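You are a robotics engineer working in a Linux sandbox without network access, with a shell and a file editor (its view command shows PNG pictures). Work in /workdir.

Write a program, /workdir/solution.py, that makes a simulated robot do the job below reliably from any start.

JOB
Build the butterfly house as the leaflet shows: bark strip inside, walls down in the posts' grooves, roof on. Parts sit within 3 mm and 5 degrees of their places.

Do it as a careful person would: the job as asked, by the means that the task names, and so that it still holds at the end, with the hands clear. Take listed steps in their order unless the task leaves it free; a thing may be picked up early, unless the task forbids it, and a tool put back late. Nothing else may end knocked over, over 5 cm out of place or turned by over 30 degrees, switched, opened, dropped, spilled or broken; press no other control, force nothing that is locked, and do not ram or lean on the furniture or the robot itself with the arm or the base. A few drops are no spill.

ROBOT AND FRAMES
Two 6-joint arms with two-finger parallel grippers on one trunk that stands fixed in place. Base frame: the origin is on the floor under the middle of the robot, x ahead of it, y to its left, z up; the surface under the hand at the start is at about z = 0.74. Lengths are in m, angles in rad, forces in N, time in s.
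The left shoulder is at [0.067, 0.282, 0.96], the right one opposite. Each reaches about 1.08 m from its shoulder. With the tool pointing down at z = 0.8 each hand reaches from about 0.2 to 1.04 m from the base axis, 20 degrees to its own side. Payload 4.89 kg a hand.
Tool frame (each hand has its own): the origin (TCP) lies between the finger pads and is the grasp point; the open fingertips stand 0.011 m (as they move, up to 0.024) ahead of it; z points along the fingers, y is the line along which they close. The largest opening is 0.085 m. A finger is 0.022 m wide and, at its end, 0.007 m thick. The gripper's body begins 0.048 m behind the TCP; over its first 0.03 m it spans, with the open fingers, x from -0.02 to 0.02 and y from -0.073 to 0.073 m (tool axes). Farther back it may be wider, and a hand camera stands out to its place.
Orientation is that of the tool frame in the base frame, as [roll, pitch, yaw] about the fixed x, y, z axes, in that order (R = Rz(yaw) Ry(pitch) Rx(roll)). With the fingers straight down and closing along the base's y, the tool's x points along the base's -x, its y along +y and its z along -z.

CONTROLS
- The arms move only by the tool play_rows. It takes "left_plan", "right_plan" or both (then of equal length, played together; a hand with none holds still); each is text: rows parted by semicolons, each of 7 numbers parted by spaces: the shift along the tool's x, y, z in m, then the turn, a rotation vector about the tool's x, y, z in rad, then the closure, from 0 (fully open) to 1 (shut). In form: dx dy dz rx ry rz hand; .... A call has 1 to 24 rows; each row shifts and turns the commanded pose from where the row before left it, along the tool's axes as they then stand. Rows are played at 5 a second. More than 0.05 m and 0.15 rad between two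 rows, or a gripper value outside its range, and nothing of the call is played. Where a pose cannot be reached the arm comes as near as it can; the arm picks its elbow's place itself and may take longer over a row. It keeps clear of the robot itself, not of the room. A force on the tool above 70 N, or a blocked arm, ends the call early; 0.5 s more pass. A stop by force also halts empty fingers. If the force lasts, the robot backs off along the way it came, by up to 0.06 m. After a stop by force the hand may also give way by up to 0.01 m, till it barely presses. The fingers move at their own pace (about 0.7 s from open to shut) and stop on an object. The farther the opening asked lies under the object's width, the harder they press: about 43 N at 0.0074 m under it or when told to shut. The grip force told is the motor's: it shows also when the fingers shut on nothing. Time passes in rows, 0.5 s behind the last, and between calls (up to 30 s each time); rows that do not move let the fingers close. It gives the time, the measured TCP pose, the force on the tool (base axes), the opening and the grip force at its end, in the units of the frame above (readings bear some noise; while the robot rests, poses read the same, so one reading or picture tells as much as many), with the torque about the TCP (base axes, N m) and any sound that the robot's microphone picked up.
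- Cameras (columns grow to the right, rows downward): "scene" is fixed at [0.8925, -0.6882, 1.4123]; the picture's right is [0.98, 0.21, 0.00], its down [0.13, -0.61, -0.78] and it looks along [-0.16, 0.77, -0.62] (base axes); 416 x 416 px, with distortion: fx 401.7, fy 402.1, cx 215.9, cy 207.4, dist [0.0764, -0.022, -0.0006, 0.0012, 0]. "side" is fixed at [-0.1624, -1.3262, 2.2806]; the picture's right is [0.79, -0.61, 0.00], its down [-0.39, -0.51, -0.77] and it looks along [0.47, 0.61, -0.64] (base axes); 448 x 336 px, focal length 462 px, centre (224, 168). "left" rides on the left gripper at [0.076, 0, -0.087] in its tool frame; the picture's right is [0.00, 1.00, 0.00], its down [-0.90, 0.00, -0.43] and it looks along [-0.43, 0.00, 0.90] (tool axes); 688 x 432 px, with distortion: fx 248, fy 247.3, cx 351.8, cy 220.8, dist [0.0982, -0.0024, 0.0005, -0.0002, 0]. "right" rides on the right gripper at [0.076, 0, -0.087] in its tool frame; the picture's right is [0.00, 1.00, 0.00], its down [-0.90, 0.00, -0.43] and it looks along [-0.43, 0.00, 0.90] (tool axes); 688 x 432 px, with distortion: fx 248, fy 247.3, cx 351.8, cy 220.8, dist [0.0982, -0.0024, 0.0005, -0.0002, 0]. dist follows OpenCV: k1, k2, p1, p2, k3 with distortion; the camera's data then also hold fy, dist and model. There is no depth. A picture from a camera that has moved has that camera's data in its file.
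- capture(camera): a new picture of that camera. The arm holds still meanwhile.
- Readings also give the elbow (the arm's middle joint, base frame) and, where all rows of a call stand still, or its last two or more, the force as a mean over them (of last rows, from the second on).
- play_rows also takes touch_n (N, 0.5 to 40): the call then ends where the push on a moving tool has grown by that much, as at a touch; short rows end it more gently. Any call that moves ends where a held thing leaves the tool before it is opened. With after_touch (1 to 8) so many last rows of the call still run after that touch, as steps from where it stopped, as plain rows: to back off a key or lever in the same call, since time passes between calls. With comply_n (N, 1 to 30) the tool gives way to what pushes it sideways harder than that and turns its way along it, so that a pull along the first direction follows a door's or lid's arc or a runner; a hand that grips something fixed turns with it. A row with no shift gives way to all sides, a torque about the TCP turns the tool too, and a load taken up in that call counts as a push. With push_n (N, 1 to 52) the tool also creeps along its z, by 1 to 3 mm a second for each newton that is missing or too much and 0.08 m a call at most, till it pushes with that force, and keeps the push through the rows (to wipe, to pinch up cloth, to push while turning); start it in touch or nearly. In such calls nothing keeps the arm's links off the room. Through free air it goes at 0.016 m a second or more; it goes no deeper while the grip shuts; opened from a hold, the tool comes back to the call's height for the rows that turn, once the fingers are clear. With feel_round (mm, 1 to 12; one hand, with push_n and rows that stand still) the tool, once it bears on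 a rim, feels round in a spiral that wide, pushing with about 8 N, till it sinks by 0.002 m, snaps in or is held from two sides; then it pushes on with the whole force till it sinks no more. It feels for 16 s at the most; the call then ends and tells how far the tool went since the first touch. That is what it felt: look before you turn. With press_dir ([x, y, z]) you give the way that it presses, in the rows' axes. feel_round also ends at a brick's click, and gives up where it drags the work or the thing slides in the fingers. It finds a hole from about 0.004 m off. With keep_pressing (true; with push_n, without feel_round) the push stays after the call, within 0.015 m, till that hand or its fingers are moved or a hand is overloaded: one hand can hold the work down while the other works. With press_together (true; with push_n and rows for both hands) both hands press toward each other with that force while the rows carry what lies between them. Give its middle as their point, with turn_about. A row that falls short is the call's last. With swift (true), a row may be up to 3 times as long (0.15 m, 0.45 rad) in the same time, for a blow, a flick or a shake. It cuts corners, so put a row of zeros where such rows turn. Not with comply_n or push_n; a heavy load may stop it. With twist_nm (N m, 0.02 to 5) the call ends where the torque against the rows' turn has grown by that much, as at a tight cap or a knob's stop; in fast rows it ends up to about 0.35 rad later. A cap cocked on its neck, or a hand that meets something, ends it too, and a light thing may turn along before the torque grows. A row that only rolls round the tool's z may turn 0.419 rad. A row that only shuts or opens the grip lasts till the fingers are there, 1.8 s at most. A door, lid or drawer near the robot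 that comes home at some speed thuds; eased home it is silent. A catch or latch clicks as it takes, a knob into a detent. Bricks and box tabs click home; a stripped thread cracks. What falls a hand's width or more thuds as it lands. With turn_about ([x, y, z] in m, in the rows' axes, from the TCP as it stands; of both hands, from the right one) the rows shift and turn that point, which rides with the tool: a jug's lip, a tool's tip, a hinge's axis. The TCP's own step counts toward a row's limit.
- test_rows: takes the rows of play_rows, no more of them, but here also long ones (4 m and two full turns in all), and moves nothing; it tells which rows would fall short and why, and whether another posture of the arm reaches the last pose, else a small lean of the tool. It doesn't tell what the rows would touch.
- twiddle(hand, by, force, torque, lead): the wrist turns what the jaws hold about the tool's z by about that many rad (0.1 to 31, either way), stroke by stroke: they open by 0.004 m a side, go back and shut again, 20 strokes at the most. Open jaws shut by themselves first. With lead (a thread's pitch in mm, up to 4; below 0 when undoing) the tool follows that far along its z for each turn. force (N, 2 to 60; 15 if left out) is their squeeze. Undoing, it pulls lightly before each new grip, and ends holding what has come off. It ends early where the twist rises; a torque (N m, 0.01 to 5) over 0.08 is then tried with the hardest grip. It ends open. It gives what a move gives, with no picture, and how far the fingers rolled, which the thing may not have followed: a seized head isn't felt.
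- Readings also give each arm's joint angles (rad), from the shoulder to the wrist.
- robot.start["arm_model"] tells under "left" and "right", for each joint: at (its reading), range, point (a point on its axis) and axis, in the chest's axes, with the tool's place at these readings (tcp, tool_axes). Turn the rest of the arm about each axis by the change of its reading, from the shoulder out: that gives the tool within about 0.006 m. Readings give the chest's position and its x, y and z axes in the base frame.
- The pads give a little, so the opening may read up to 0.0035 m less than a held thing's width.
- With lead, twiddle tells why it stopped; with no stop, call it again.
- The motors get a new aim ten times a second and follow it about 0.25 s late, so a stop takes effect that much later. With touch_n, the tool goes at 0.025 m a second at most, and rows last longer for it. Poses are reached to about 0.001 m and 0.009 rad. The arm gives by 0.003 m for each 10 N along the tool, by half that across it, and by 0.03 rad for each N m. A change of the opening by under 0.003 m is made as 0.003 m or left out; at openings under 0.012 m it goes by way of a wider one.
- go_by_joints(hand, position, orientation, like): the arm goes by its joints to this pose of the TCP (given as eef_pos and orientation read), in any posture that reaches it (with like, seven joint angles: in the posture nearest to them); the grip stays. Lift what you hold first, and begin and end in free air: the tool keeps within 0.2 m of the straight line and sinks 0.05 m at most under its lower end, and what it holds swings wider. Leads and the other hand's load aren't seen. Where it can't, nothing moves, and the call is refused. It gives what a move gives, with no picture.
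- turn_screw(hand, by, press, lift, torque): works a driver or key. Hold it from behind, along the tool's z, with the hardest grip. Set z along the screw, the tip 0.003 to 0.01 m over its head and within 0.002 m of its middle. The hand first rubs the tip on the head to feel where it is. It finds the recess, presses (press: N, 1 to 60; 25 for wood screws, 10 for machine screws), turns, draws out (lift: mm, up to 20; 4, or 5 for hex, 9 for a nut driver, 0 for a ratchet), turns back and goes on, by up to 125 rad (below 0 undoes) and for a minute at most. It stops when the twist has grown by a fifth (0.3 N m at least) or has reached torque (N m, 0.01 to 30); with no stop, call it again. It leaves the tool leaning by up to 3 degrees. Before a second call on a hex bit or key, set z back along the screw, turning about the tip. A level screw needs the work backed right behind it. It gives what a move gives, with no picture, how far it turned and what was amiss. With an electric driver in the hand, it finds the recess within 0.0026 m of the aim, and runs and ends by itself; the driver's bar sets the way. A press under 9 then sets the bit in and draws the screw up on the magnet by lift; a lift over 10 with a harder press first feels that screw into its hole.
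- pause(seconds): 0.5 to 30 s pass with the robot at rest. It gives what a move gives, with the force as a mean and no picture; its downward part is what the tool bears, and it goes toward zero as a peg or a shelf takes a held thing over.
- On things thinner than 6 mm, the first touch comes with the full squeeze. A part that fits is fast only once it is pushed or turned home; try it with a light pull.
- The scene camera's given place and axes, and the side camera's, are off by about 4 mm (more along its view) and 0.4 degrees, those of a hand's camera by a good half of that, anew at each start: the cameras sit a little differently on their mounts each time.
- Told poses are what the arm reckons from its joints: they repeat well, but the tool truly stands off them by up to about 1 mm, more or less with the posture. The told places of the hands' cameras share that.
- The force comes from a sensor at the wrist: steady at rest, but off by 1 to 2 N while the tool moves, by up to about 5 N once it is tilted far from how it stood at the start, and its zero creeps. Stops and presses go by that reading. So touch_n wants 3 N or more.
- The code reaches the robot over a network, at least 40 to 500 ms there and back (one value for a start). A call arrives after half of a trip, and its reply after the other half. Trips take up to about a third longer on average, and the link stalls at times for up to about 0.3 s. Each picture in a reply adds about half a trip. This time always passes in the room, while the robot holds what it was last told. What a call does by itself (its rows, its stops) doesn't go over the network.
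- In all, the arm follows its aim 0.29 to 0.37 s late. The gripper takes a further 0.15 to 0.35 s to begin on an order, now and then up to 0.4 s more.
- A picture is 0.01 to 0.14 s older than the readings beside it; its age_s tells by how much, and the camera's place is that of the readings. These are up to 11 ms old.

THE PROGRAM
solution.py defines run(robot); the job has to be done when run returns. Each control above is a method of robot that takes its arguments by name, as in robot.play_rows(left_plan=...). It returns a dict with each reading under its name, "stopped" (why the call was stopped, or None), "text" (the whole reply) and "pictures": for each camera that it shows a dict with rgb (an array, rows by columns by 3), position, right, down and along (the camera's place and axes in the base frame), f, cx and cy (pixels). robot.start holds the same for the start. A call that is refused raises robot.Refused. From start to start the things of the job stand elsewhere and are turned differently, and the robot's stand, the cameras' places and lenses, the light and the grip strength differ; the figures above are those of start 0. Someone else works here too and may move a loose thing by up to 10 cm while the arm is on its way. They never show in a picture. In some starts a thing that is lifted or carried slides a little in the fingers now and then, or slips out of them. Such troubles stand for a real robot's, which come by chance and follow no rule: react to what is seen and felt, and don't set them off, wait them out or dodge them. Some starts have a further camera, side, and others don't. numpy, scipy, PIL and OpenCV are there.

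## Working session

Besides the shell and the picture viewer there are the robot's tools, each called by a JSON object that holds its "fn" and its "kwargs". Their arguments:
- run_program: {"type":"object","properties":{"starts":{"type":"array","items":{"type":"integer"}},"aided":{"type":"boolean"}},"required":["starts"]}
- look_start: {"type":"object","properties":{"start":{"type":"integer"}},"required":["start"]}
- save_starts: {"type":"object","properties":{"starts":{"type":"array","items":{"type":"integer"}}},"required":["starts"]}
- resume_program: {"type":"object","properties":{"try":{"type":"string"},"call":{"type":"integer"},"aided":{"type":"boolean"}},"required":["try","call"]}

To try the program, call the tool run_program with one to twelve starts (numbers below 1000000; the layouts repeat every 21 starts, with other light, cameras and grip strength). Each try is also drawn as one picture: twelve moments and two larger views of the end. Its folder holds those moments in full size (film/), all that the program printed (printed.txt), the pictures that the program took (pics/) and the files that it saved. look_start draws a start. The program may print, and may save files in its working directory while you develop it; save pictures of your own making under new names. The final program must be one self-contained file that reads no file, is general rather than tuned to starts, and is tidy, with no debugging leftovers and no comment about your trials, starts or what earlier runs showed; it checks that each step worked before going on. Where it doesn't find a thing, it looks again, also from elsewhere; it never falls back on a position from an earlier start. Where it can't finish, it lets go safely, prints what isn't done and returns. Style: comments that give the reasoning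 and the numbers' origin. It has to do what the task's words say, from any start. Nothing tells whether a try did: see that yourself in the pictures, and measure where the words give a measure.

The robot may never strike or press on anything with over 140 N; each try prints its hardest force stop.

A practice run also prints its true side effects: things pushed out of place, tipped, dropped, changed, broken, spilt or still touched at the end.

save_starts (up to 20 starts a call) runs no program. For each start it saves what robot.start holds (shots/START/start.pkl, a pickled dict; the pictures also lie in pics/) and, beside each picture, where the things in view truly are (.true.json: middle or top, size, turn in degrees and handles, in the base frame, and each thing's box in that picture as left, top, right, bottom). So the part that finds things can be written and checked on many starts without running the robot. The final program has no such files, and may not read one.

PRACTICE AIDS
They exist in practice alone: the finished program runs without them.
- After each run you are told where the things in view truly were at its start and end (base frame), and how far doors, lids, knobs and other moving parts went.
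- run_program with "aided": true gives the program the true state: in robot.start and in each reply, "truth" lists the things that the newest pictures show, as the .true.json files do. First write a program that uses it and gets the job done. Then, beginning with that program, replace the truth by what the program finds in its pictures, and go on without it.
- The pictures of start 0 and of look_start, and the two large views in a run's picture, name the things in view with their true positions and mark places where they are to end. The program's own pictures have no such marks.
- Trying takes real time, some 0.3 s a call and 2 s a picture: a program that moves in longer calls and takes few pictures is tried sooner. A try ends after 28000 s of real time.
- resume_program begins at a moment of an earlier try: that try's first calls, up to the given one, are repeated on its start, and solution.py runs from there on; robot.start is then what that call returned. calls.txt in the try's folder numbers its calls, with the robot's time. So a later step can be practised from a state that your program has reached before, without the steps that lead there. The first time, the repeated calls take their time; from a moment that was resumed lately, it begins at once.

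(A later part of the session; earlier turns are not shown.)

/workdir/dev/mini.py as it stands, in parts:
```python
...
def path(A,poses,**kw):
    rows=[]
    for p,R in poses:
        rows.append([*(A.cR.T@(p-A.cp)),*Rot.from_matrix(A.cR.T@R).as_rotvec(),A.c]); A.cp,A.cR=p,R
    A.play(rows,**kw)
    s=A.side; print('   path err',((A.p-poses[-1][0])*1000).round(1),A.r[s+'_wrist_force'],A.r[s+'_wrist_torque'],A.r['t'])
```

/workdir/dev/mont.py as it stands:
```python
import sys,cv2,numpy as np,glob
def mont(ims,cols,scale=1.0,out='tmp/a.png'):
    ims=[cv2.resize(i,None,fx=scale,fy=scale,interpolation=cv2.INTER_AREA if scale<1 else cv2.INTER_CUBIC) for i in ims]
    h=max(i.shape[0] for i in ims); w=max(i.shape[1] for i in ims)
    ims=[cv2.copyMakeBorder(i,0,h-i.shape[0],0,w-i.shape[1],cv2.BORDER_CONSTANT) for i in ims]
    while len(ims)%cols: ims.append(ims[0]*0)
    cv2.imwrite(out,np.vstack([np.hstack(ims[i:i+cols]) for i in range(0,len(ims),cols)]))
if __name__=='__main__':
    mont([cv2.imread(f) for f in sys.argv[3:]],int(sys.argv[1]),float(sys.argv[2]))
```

{"fn": "run_program", "kwargs": {"starts": [100,101,102,103,104,105,106,107,108,109]}}

```text
start 100: the program ran to its end; ended at 586 s after 236 calls; force stops 0; side effects: none; picture: runs/037_start100/film.png
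truly, at the start (base frame, m): cedar floor board middle [0.821, -0.048, 0.75], turned 156.0 degrees; grooved post middle [0.916, 0.341, 0.822], turned 90.0 degrees; grooved post middle [0.916, 0.286, 0.822], turned 180.0 degrees; grooved post middle [0.916, 0.231, 0.822], turned 90.0 degrees; grooved post middle [0.916, 0.176, 0.822], turned 0.0 degrees; bark strip middle [0.991, 0.169, 0.792], turned 14.0 degrees; yellow wall panel middle [0.806, -0.336, 0.807], turned -59.0 degrees; green wall panel middle [0.868, -0.438, 0.807], turned -59.0 degrees; green wall panel middle [0.9, -0.279, 0.807], turned -59.0 degrees; blue wall panel middle [0.962, -0.381, 0.807], turned -59.0 degrees; red roof middle [0.745, 0.214, 0.778], turned -153.0 degrees; post holder middle [0.916, 0.226, 0.755], turned -90.0 degrees; wall holder middle [0.884, -0.358, 0.755], turned -59.0 degrees
truly, at the end (base frame, m): cedar floor board middle [0.815, -0.05, 0.75], turned 156.0 degrees; grooved post middle [0.875, -0.027, 0.813], turned 156.0 degrees; grooved post middle [0.755, -0.073, 0.812], turned -24.0 degrees; grooved post middle [0.792, 0.009, 0.812], turned -114.0 degrees; grooved post middle [0.838, -0.11, 0.812], turned 66.0 degrees; bark strip middle [0.815, -0.05, 0.797], turned -24.0 degrees; yellow wall panel middle [0.834, -0.009, 0.82], turned 156.0 degrees; green wall panel middle [0.774, -0.031, 0.819], turned 66.0 degrees; green wall panel middle [0.856, -0.069, 0.819], turned 66.0 degrees; blue wall panel middle [0.797, -0.091, 0.819], turned -24.0 degrees; red roof middle [0.814, -0.05, 0.907], turned 66.0 degrees
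The butterfly house is built.

start 101: the program ran to its end; ended at 556 s after 236 calls; force stops 0; side effects: none; picture: runs/037_start101/film.png
truly, at the start (base frame, m): cedar floor board middle [0.813, -0.001, 0.75], turned 66.0 degrees; grooved post middle [0.972, 0.374, 0.822], turned 81.0 degrees; grooved post middle [0.963, 0.32, 0.822], turned 171.0 degrees; grooved post middle [0.955, 0.265, 0.822], turned 81.0 degrees; grooved post middle [0.947, 0.211, 0.822], turned -9.0 degrees; bark strip middle [0.758, 0.183, 0.792], turned -155.0 degrees; yellow wall panel middle [0.741, -0.293, 0.807], turned -89.0 degrees; green wall panel middle [0.743, -0.413, 0.807], turned -89.0 degrees; green wall panel middle [0.851, -0.292, 0.807], turned -89.0 degrees; blue wall panel middle [0.853, -0.412, 0.807], turned -89.0 degrees; red roof middle [0.778, 0.349, 0.778], turned -49.0 degrees; wall holder middle [0.797, -0.352, 0.755], turned -89.0 degrees
truly, at the end (base frame, m): cedar floor board middle [0.81, 0.003, 0.75], turned 65.0 degrees; grooved post middle [0.832, -0.057, 0.812], turned 65.0 degrees; grooved post middle [0.87, 0.025, 0.812], turned 155.0 degrees; grooved post middle [0.75, -0.02, 0.812], turned -24.0 degrees; grooved post middle [0.788, 0.062, 0.812], turned -115.0 degrees; bark strip middle [0.81, 0.003, 0.797], turned -115.0 degrees; yellow wall panel middle [0.769, 0.021, 0.819], turned -115.0 degrees; green wall panel middle [0.829, 0.043, 0.819], turned 155.0 degrees; green wall panel middle [0.791, -0.038, 0.819], turned 156.0 degrees; blue wall panel middle [0.851, -0.016, 0.819], turned -114.0 degrees; red roof middle [0.81, 0.002, 0.907], turned 65.0 degrees
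The butterfly house is built.

start 102: the program ran to its end; ended at 1111 s after 407 calls; force stops 0; side effects: none; picture: runs/037_start102/film.png
truly, at the start (base frame, m): cedar floor board middle [0.747, -0.178, 0.75], turned -176.0 degrees; grooved post middle [0.898, 0.264, 0.822], turned 80.0 degrees; grooved post middle [0.888, 0.21, 0.822], turned 170.0 degrees; grooved post middle [0.879, 0.156, 0.822], turned 80.0 degrees; grooved post middle [0.87, 0.102, 0.822], turned -10.0 degrees; bark strip middle [0.689, 0.026, 0.792], turned 155.0 degrees; yellow wall panel middle [0.896, -0.23, 0.807], turned -84.0 degrees; green wall panel middle [0.907, -0.35, 0.807], turned -84.0 degrees; green wall panel middle [1.005, -0.22, 0.807], turned -84.0 degrees; blue wall panel middle [1.017, -0.339, 0.807], turned -84.0 degrees; red roof middle [0.706, 0.129, 0.778], turned 178.0 degrees; wall holder middle [0.956, -0.285, 0.755], turned -84.0 degrees
truly, at the end (base frame, m): cedar floor board middle [0.746, -0.182, 0.75], turned -175.0 degrees; grooved post middle [0.795, -0.223, 0.812], turned 95.0 degrees; grooved post middle [0.698, -0.141, 0.812], turned -85.0 degrees; grooved post middle [0.788, -0.133, 0.813], turned -175.0 degrees; grooved post middle [0.705, -0.23, 0.813], turned 5.0 degrees; bark strip middle [0.747, -0.182, 0.797], turned -176.0 degrees; yellow wall panel middle [0.749, -0.227, 0.82], turned -176.0 degrees; green wall panel middle [0.701, -0.186, 0.819], turned -86.0 degrees; green wall panel middle [0.792, -0.179, 0.819], turned -85.0 degrees; blue wall panel middle [0.743, -0.137, 0.82], turned 5.0 degrees; red roof middle [0.747, -0.181, 0.907], turned 95.0 degrees
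Setback: the post 1 slipped out of the left hand.
Setback: the post 1 slipped out of the left hand.
The butterfly house is built.

start 103: the program ran to its end; ended at 614 s after 247 calls; force stops 0; side effects: none; picture: runs/037_start103/film.png
truly, at the start (base frame, m): cedar floor board middle [0.715, -0.013, 0.75], turned -84.0 degrees; grooved post middle [0.969, 0.307, 0.822], turned 75.0 degrees; grooved post middle [0.955, 0.254, 0.822], turned 165.0 degrees; grooved post middle [0.941, 0.201, 0.822], turned 75.0 degrees; grooved post middle [0.927, 0.148, 0.822], turned -15.0 degrees; bark strip middle [0.681, 0.106, 0.792], turned 18.0 degrees; yellow wall panel middle [0.691, -0.246, 0.807], turned -67.0 degrees; green wall panel middle [0.738, -0.356, 0.807], turned -67.0 degrees; green wall panel middle [0.792, -0.202, 0.807], turned -67.0 degrees; blue wall panel middle [0.84, -0.313, 0.807], turned -67.0 degrees; red roof middle [0.763, 0.267, 0.778], turned -178.0 degrees; wall holder middle [0.765, -0.279, 0.755], turned -67.0 degrees
truly, at the end (base frame, m): cedar floor board middle [0.714, -0.01, 0.75], turned -82.0 degrees; grooved post middle [0.663, 0.029, 0.812], turned -82.0 degrees; grooved post middle [0.675, -0.06, 0.812], turned 8.0 degrees; grooved post middle [0.765, -0.049, 0.812], turned 97.0 degrees; grooved post middle [0.753, 0.041, 0.812], turned -172.0 degrees; bark strip middle [0.714, -0.01, 0.797], turned -82.0 degrees; yellow wall panel middle [0.759, -0.003, 0.819], turned -83.0 degrees; green wall panel middle [0.709, 0.035, 0.819], turned -172.0 degrees; green wall panel middle [0.72, -0.054, 0.819], turned -173.0 degrees; blue wall panel middle [0.669, -0.016, 0.819], turned -82.0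 degrees; red roof middle [0.715, -0.009, 0.906], turned 8.0 degrees
The butterfly house is built.

start 104: the program ran to its end; ended at 581 s after 233 calls; force stops 0; side effects: none; picture: runs/037_start104/film.png
truly, at the start (base frame, m): cedar floor board middle [0.878, -0.09, 0.75], turned 86.0 degrees; grooved post middle [0.901, 0.341, 0.822], turned 97.0 degrees; grooved post middle [0.908, 0.286, 0.822], turned -173.0 degrees; grooved post middle [0.914, 0.232, 0.822], turned 97.0 degrees; grooved post middle [0.921, 0.177, 0.822], turned 7.0 degrees; bark strip middle [0.819, 0.35, 0.792], turned 68.0 degrees; yellow wall panel middle [0.782, -0.325, 0.807], turned -61.0 degrees; green wall panel middle [0.84, -0.43, 0.807], turned -61.0 degrees; green wall panel middle [0.879, -0.272, 0.807], turned -61.0 degrees; blue wall panel middle [0.936, -0.378, 0.807], turned -61.0 degrees; red roof middle [0.727, 0.094, 0.778], turned -75.0 degrees; wall holder middle [0.859, -0.351, 0.755], turned -61.0 degrees
truly, at the end (base frame, m): cedar floor board middle [0.865, -0.083, 0.75], turned 85.0 degrees; grooved post middle [0.817, -0.124, 0.812], turned -5.0 degrees; grooved post middle [0.824, -0.035, 0.812], turned -95.0 degrees; grooved post middle [0.914, -0.042, 0.812], turned 176.0 degrees; grooved post middle [0.907, -0.132, 0.812], turned 85.0 degrees; bark strip middle [0.866, -0.083, 0.797], turned -95.0 degrees; yellow wall panel middle [0.91, -0.087, 0.819], turned 85.0 degrees; green wall panel middle [0.869, -0.038, 0.819], turned -5.0 degrees; green wall panel middle [0.861, -0.128, 0.819], turned 175.0 degrees; blue wall panel middle [0.82, -0.08, 0.819], turned 85.0 degrees; red roof middle [0.865, -0.084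, 0.907], turned -95.0 degrees
The butterfly house is built.

start 105: the program ran to its end; ended at 801 s after 311 calls; force stops 0; side effects: none; picture: runs/037_start105/film.png
truly, at the start (base frame, m): cedar floor board middle [0.692, -0.128, 0.75], turned -171.0 degrees; grooved post middle [0.907, 0.353, 0.822], turned 80.0 degrees; grooved post middle [0.897, 0.299, 0.822], turned 170.0 degrees; grooved post middle [0.887, 0.245, 0.822], turned 80.0 degrees; grooved post middle [0.877, 0.191, 0.822], turned -10.0 degrees; bark strip middle [0.971, 0.344, 0.792], turned 119.0 degrees; yellow wall panel middle [0.852, -0.127, 0.807], turned -102.0 degrees; green wall panel middle [0.827, -0.245, 0.807], turned -102.0 degrees; green wall panel middle [0.96, -0.15, 0.807], turned -102.0 degrees; blue wall panel middle [0.934, -0.268, 0.807], turned -102.0 degrees; red roof middle [0.708, 0.226, 0.778], turned 126.0 degrees; post holder middle [0.886, 0.24, 0.755], turned -100.0 degrees; wall holder middle [0.893, -0.197, 0.755], turned -102.0 degrees
truly, at the end (base frame, m): cedar floor board middle [0.69, -0.132, 0.75], turned -171.0 degrees; grooved post middle [0.727, -0.081, 0.812], turned -170.0 degrees; grooved post middle [0.652, -0.184, 0.812], turned 9.0 degrees; grooved post middle [0.741, -0.17, 0.812], turned 99.0 degrees; grooved post middle [0.638, -0.095, 0.812], turned -81.0 degrees; bark strip middle [0.69, -0.132, 0.797], turned 9.0 degrees; yellow wall panel middle [0.682, -0.088, 0.819], turned -171.0 degrees; green wall panel middle [0.645, -0.14, 0.819], turned -81.0 degrees; green wall panel middle [0.734, -0.126, 0.819], turned 98.0 degrees; blue wall panel middle [0.696, -0.177, 0.819], turned -171.0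 degrees; red roof middle [0.689, -0.133, 0.906], turned 99.0 degrees
Setback: the post 3 slipped out of the left hand.
The butterfly house is built.

start 106: the program ran to its end; ended at 687 s after 263 calls; force stops 0; side effects: none; picture: runs/037_start106/film.png
truly, at the start (base frame, m): cedar floor board middle [0.836, -0.126, 0.75], turned 87.0 degrees; grooved post middle [0.891, 0.261, 0.822], turned 105.0 degrees; grooved post middle [0.905, 0.207, 0.822], turned -165.0 degrees; grooved post middle [0.919, 0.154, 0.822], turned 105.0 degrees; grooved post middle [0.934, 0.101, 0.822], turned 15.0 degrees; bark strip middle [0.712, -0.148, 0.792], turned 106.0 degrees; yellow wall panel middle [0.7, -0.412, 0.807], turned -75.0 degrees; green wall panel middle [0.731, -0.528, 0.807], turned -75.0 degrees; green wall panel middle [0.807, -0.384, 0.807], turned -75.0 degrees; blue wall panel middle [0.837, -0.5, 0.807], turned -75.0 degrees; red roof middle [0.743, 0.098, 0.778], turned -82.0 degrees; wall holder middle [0.769, -0.456, 0.755], turned -75.0 degrees
truly, at the end (base frame, m): cedar floor board middle [0.842, -0.13, 0.75], turned 88.0 degrees; grooved post middle [0.795, -0.174, 0.812], turned -2.0 degrees; grooved post middle [0.798, -0.083, 0.812], turned -92.0 degrees; grooved post middle [0.888, -0.086, 0.812], turned 178.0 degrees; grooved post middle [0.885, -0.176, 0.812], turned 88.0 degrees; bark strip middle [0.841, -0.13, 0.797], turned 88.0 degrees; yellow wall panel middle [0.797, -0.128, 0.819], turned 88.0 degrees; green wall panel middle [0.841, -0.175, 0.819], turned 179.0 degrees; green wall panel middle [0.842, -0.085, 0.819], turned 178.0 degrees; blue wall panel middle [0.887, -0.131, 0.819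], turned -91.0 degrees; red roof middle [0.841, -0.13, 0.906], turned -2.0 degrees
The butterfly house is built.

start 107: the program ran to its end; ended at 792 s after 284 calls; force stops 0; side effects: none; picture: runs/037_start107/film.png
truly, at the start (base frame, m): cedar floor board middle [0.79, -0.114, 0.75], turned 83.0 degrees; grooved post middle [0.903, 0.38, 0.822], turned 104.0 degrees; grooved post middle [0.916, 0.326, 0.822], turned -166.0 degrees; grooved post middle [0.929, 0.273, 0.822], turned 104.0 degrees; grooved post middle [0.943, 0.219, 0.822], turned 14.0 degrees; bark strip middle [0.933, 0.029, 0.792], turned 95.0 degrees; yellow wall panel middle [0.75, -0.311, 0.807], turned -86.0 degrees; green wall panel middle [0.758, -0.431, 0.807], turned -86.0 degrees; green wall panel middle [0.86, -0.304, 0.807], turned -86.0 degrees; blue wall panel middle [0.868, -0.424, 0.807], turned -86.0 degrees; red roof middle [0.734, 0.21, 0.778], turned 102.0 degrees; wall holder middle [0.809, -0.368, 0.755], turned -86.0 degrees
truly, at the end (base frame, m): cedar floor board middle [0.783, -0.104, 0.75], turned 84.0 degrees; grooved post middle [0.733, -0.144, 0.812], turned -6.0 degrees; grooved post middle [0.743, -0.055, 0.813], turned -96.0 degrees; grooved post middle [0.833, -0.065, 0.812], turned 174.0 degrees; grooved post middle [0.823, -0.154, 0.812], turned 84.0 degrees; bark strip middle [0.783, -0.104, 0.797], turned 83.0 degrees; yellow wall panel middle [0.738, -0.099, 0.819], turned -96.0 degrees; green wall panel middle [0.777, -0.149, 0.819], turned 174.0 degrees; blue wall panel middle [0.828, -0.11, 0.819], turned -96.0 degrees; red roof middle [0.784, -0.104, 0.907], turned 84.0 degrees
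The butterfly house is built.

start 108: the program ran to its end; ended at 1007 s after 353 calls; force stops 0; side effects: none; picture: runs/037_start108/film.png
truly, at the start (base frame, m): cedar floor board middle [0.719, 0.004, 0.75], turned -5.0 degrees; grooved post middle [0.897, 0.355, 0.822], turned 93.0 degrees; grooved post middle [0.9, 0.3, 0.822], turned -177.0 degrees; grooved post middle [0.902, 0.245, 0.822], turned 93.0 degrees; grooved post middle [0.905, 0.19, 0.822], turned 3.0 degrees; bark strip middle [0.922, 0.044, 0.792], turned -134.0 degrees; yellow wall panel middle [0.797, -0.28, 0.807], turned -83.0 degrees; green wall panel middle [0.81, -0.399, 0.807], turned -83.0 degrees; green wall panel middle [0.906, -0.268, 0.807], turned -83.0 degrees; blue wall panel middle [0.92, -0.387, 0.807], turned -83.0 degrees; red roof middle [0.737, 0.203, 0.778], turned 14.0 degrees; post holder middle [0.902, 0.24, 0.755], turned -87.0 degrees
truly, at the end (base frame, m): cedar floor board middle [0.717, 0.003, 0.75], turned -4.0 degrees; grooved post middle [0.669, -0.038, 0.812], turned -4.0 degrees; grooved post middle [0.765, 0.044, 0.812], turned 176.0 degrees; grooved post middle [0.758, -0.045, 0.812], turned 86.0 degrees; grooved post middle [0.675, 0.051, 0.812], turned -95.0 degrees; bark strip middle [0.717, 0.003, 0.797], turned 176.0 degrees; yellow wall panel middle [0.72, 0.047, 0.819], turned 176.0 degrees; green wall panel middle [0.761, 0.0, 0.819], turned 85.0 degrees; green wall panel middle [0.672, 0.006, 0.819], turned 86.0 degrees; blue wall panel middle [0.713, -0.042, 0.819], turned 176.0 degrees; red roof middle [0.718, 0.004, 0.906], turned 175.0 degrees
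Setback: the post 3 slipped out of the left hand.
Setback: the roof slipped out of the left hand.
The butterfly house is built.

start 109: the program ran to its end; ended at 561 s after 237 calls; force stops 0; side effects: none; picture: runs/037_start109/film.png
truly, at the start (base frame, m): cedar floor board middle [0.73, -0.008, 0.75], turned -119.0 degrees; grooved post middle [0.902, 0.337, 0.822], turned 99.0 degrees; grooved post middle [0.911, 0.282, 0.822], turned -171.0 degrees; grooved post middle [0.92, 0.228, 0.822], turned 99.0 degrees; grooved post middle [0.929, 0.174, 0.822], turned 9.0 degrees; bark strip middle [1.019, 0.093, 0.792], turned 141.0 degrees; yellow wall panel middle [0.824, -0.215, 0.807], turned -100.0 degrees; green wall panel middle [0.804, -0.333, 0.807], turned -100.0 degrees; green wall panel middle [0.933, -0.233, 0.807], turned -100.0 degrees; blue wall panel middle [0.913, -0.352, 0.807], turned -100.0 degrees; red roof middle [0.726, 0.3, 0.778], turned 12.0 degrees; post holder middle [0.921, 0.223, 0.755], turned -81.0 degrees
truly, at the end (base frame, m): cedar floor board middle [0.729, -0.01, 0.75], turned -118.0 degrees; grooved post middle [0.668, -0.029, 0.812], turned -28.0 degrees; grooved post middle [0.71, 0.051, 0.812], turned -118.0 degrees; grooved post middle [0.79, 0.008, 0.812], turned 152.0 degrees; grooved post middle [0.748, -0.071, 0.812], turned 62.0 degrees; bark strip middle [0.729, -0.01, 0.797], turned 62.0 degrees; yellow wall panel middle [0.689, 0.012, 0.819], turned 62.0 degrees; green wall panel middle [0.707, -0.05, 0.819], turned 153.0 degrees; green wall panel middle [0.749, 0.03, 0.819], turned 151.0 degrees; blue wall panel middle [0.769, -0.032, 0.819], turned -118.0 degrees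; red roof middle [0.728, -0.01, 0.906], turned 152.0 degrees
The butterfly house is built.
```

```bash
cd /workdir; ls runs/037_start107 runs/037_start107/film; ls runs/037_start107/pics | tail -6; cat > tmp/check.py <<'E'
import numpy as np
# board; 4 posts; bark; walls (yellow, greens, blue); roof  -- (x, y, z, yaw) as told after each try
D={
100:[(815,-50,750,156),(875,-27,813,156),(755,-73,812,-24),(792,9,812,-114),(838,-110,812,66),(815,-50,797,-24),(834,-9,820,156),(774,-31,819,66),(856,-69,819,66),(797,-91,819,-24),(814,-50,907,66)],
101:[(810,3,750,65),(832,-57,812,65),(870,25,812,155),(750,-20,812,-24),(788,62,812,-115),(810,3,797,-115),(769,21,819,-115),(829,43,819,155),(791,-38,819,156),(851,-16,819,-114),(810,2,907,65)],
102:[(746,-182,750,-175),(795,-223,812,95),(698,-141,812,-85),(788,-133,813,-175),(705,-230,813,5),(747,-182,797,-176),(749,-227,820,-176),(701,-186,819,-86),(792,-179,819,-85),(743,-137,820,5),(747,-181,907,95)],
103:[(714,-10,750,-82),(663,29,812,-82),(675,-60,812,8),(765,-49,812,97),(753,41,812,-172),(714,-10,797,-82),(759,-3,819,-83),(709,35,819,-172),(720,-54,819,-173),(669,-16,819,-82),(715,-9,906,8)],
104:[(865,-83,750,85),(817,-124,812,-5),(824,-35,812,-95),(914,-42,812,176),(907,-132,812,85),(866,-83,797,-95),(910,-87,819,85),(869,-38,819,-5),(861,-128,819,175),(820,-80,819,85),(865,-84,907,-95)],
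105:[(690,-132,750,-171),(727,-81,812,-170),(652,-184,812,9),(741,-170,812,99),(638,-95,812,-81),(690,-132,797,9),(682,-88,819,-171),(645,-140,819,-81),(734,-126,819,98),(696,-177,819,-171),(689,-133,906,99)],
106:[(842,-130,750,88),(795,-174,812,-2),(798,-83,812,-92),(888,-86,812,178),(885,-176,812,88),(841,-130,797,88),(797,-128,819,88),(841,-175,819,179),(842,-85,819,178),(887,-131,819,-91),(841,-130,906,-2)],
107:[(783,-104,750,84),(733,-144,812,-6),(743,-55,813,-96),(833,-65,812,174),(823,-154,812,84),(783,-104,797,83),(738,-99,819,-96),(777,-149,819,174),None,(828,-110,819,-96),(784,-104,907,84)],
108:[(717,3,750,-4),(669,-38,812,-4),(765,44,812,176),(758,-45,812,86),(675,51,812,-95),(717,3,797,176),(720,47,819,176),(761,0,819,85),(672,6,819,86),(713,-42,819,176),(718,4,906,175)],
109:[(729,-10,750,-118),(668,-29,812,-28),(710,51,812,-118),(790,8,812,152),(748,-71,812,62),(729,-10,797,62),(689,12,819,62),(707,-50,819,153),(749,30,819,151),(769,-32,819,-118),(728,-10,906,152)],
}
def R(a): a=np.radians(a); return np.array([[np.cos(a),-np.sin(a)],[np.sin(a),np.cos(a)]])
def check(D):
  for s,(b,*parts) in D.items():
    out=[]
    for i,p in enumerate(parts):
        if p is None: continue
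        xy=R(-b[3])@np.subtract(p[:2],b[:2]); yaw=p[3]-b[3]
        if i<4: seats=[(R(k)@[-45,-45],812.5,k,360) for k in (0,90,180,270)]
        elif i==4: seats=[((0,0),797.5,0,180)]
        elif i in(5,8): seats=[((0,y),819.5,0,180) for y in(-45,45)]
        elif i<9: seats=[((x,0),819.5,90,180) for x in(-45,45)]
        else: seats=[((0,0),906.5,0,90)]
        out.append(min((np.linalg.norm(np.r_[xy-c,p[2]-z]),abs((yaw-a+m/2)%m-m/2)) for c,z,a,m in seats))
    print(s,len(out),'parts; worst %.1f mm, %.0f deg'%tuple(np.max(out,0)))
if __name__=='__main__': check(D)
E
python tmp/check.py; python - <<'E'
import cv2,glob,sys
sys.path.insert(0,'dev')
from mont import mont
ims=[]
for s in range(100,110):
    im=cv2.imread('runs/037_start%d/film.png'%s); h=im.shape[0]
    c=im[600:,120:520].copy(); cv2.putText(c,str(s),(5,25),0,0.9,(0,0,255),2); ims.append(c)
mont(ims,4,1,'tmp/a.png')
E
```

```text
runs/037_start107:
calls.txt
film
film.png
pics
printed.txt
solution.py

runs/037_start107/film:
00_0s.png
01_25s.png
02_59s.png
03_117s.png
04_152s.png
05_196s.png
06_265s.png
07_329s.png
08_408s.png
09_510s.png
10_668s.png
11_792s.png
312_left.json
312_left.png
320_left.json
320_left.png
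328_left.json
328_left.png
100 10 parts; worst 1.1 mm, 0 deg
101 10 parts; worst 1.3 mm, 1 deg
102 10 parts; worst 1.6 mm, 1 deg
103 10 parts; worst 1.5 mm, 1 deg
104 10 parts; worst 1.2 mm, 1 deg
105 10 parts; worst 1.5 mm, 1 deg
106 10 parts; worst 1.6 mm, 1 deg
107 9 parts; worst 1.4 mm, 1 deg
108 10 parts; worst 1.5 mm, 1 deg
109 10 parts; worst 1.3 mm, 1 deg
```

View /workdir/tmp/a.png

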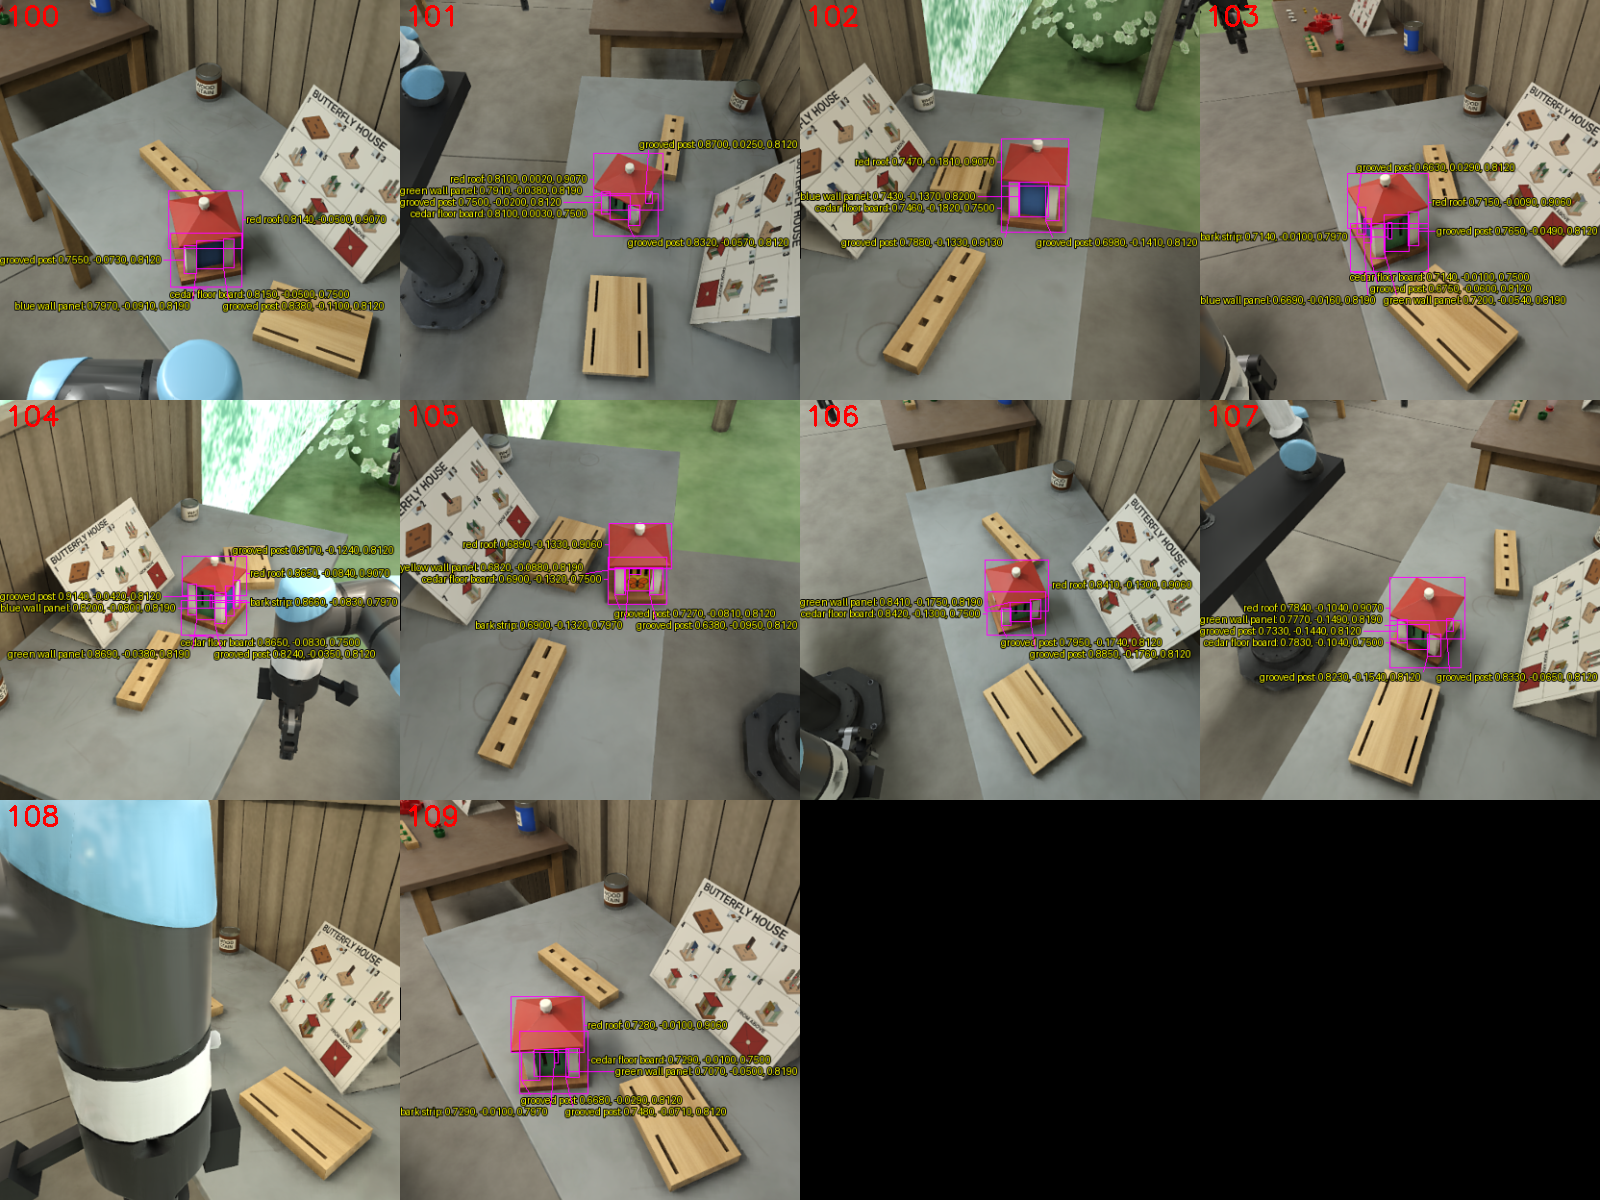

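View /workdir/runs/037_start107/film.png

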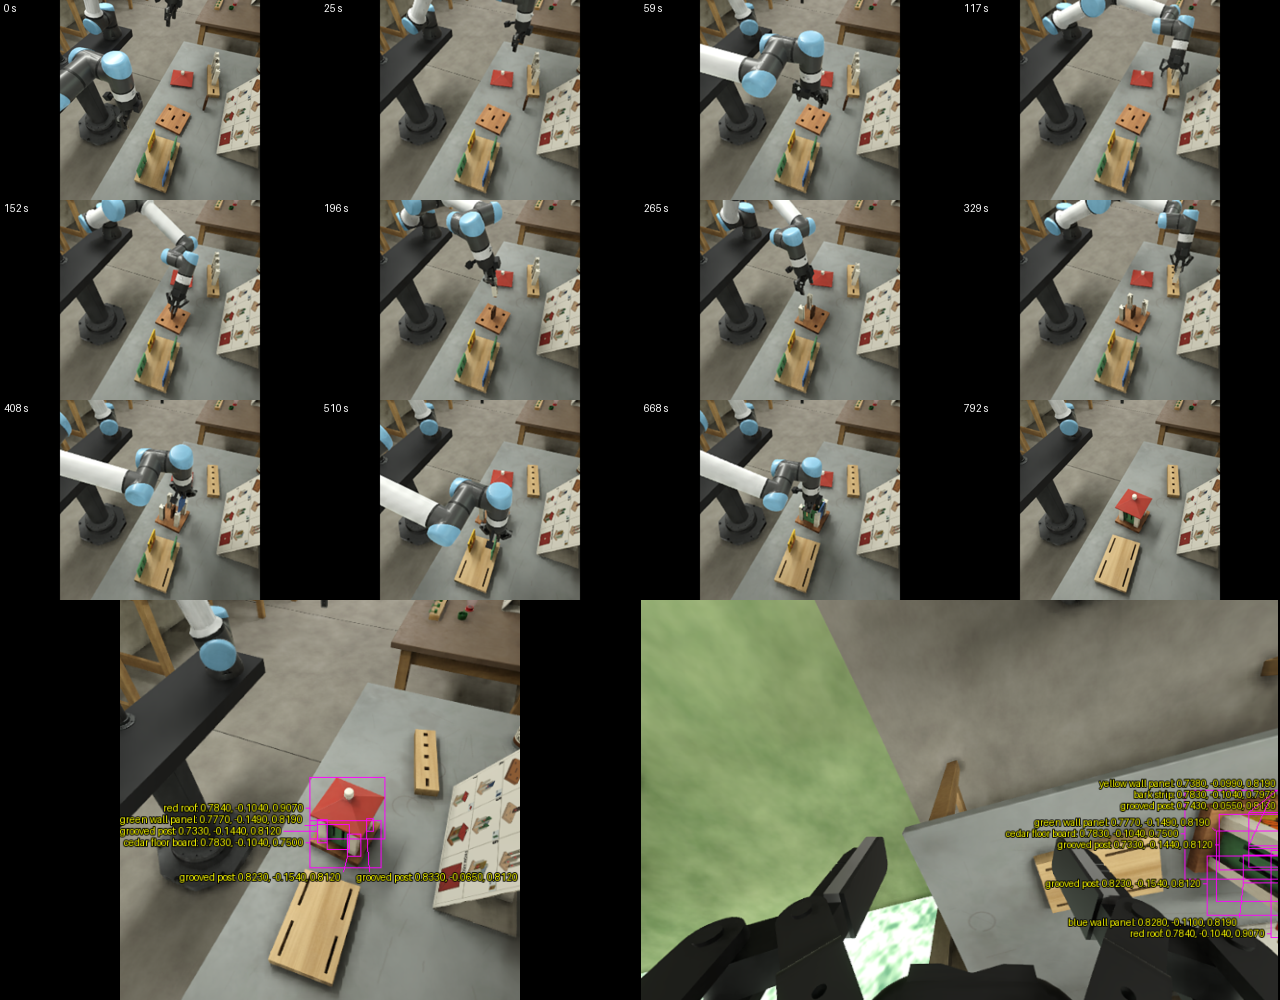

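```bash
cd /workdir; ls runs/037_start107/pics/*.png | tail -8; python - <<'E'
import cv2,glob,sys
sys.path.insert(0,'dev')
from mont import mont
F=sorted(glob.glob('runs/037_start107/pics/*.png'))[-4:]
mont([cv2.imread(f) for f in F],2,1,'tmp/a.png')
E
```

```text
runs/037_start107/pics/272_right.png
runs/037_start107/pics/285_right.png
runs/037_start107/pics/287_right.png
runs/037_start107/pics/296_right.png
runs/037_start107/pics/308_right.png
runs/037_start107/pics/312_left.png
runs/037_start107/pics/320_left.png
runs/037_start107/pics/328_left.png
```

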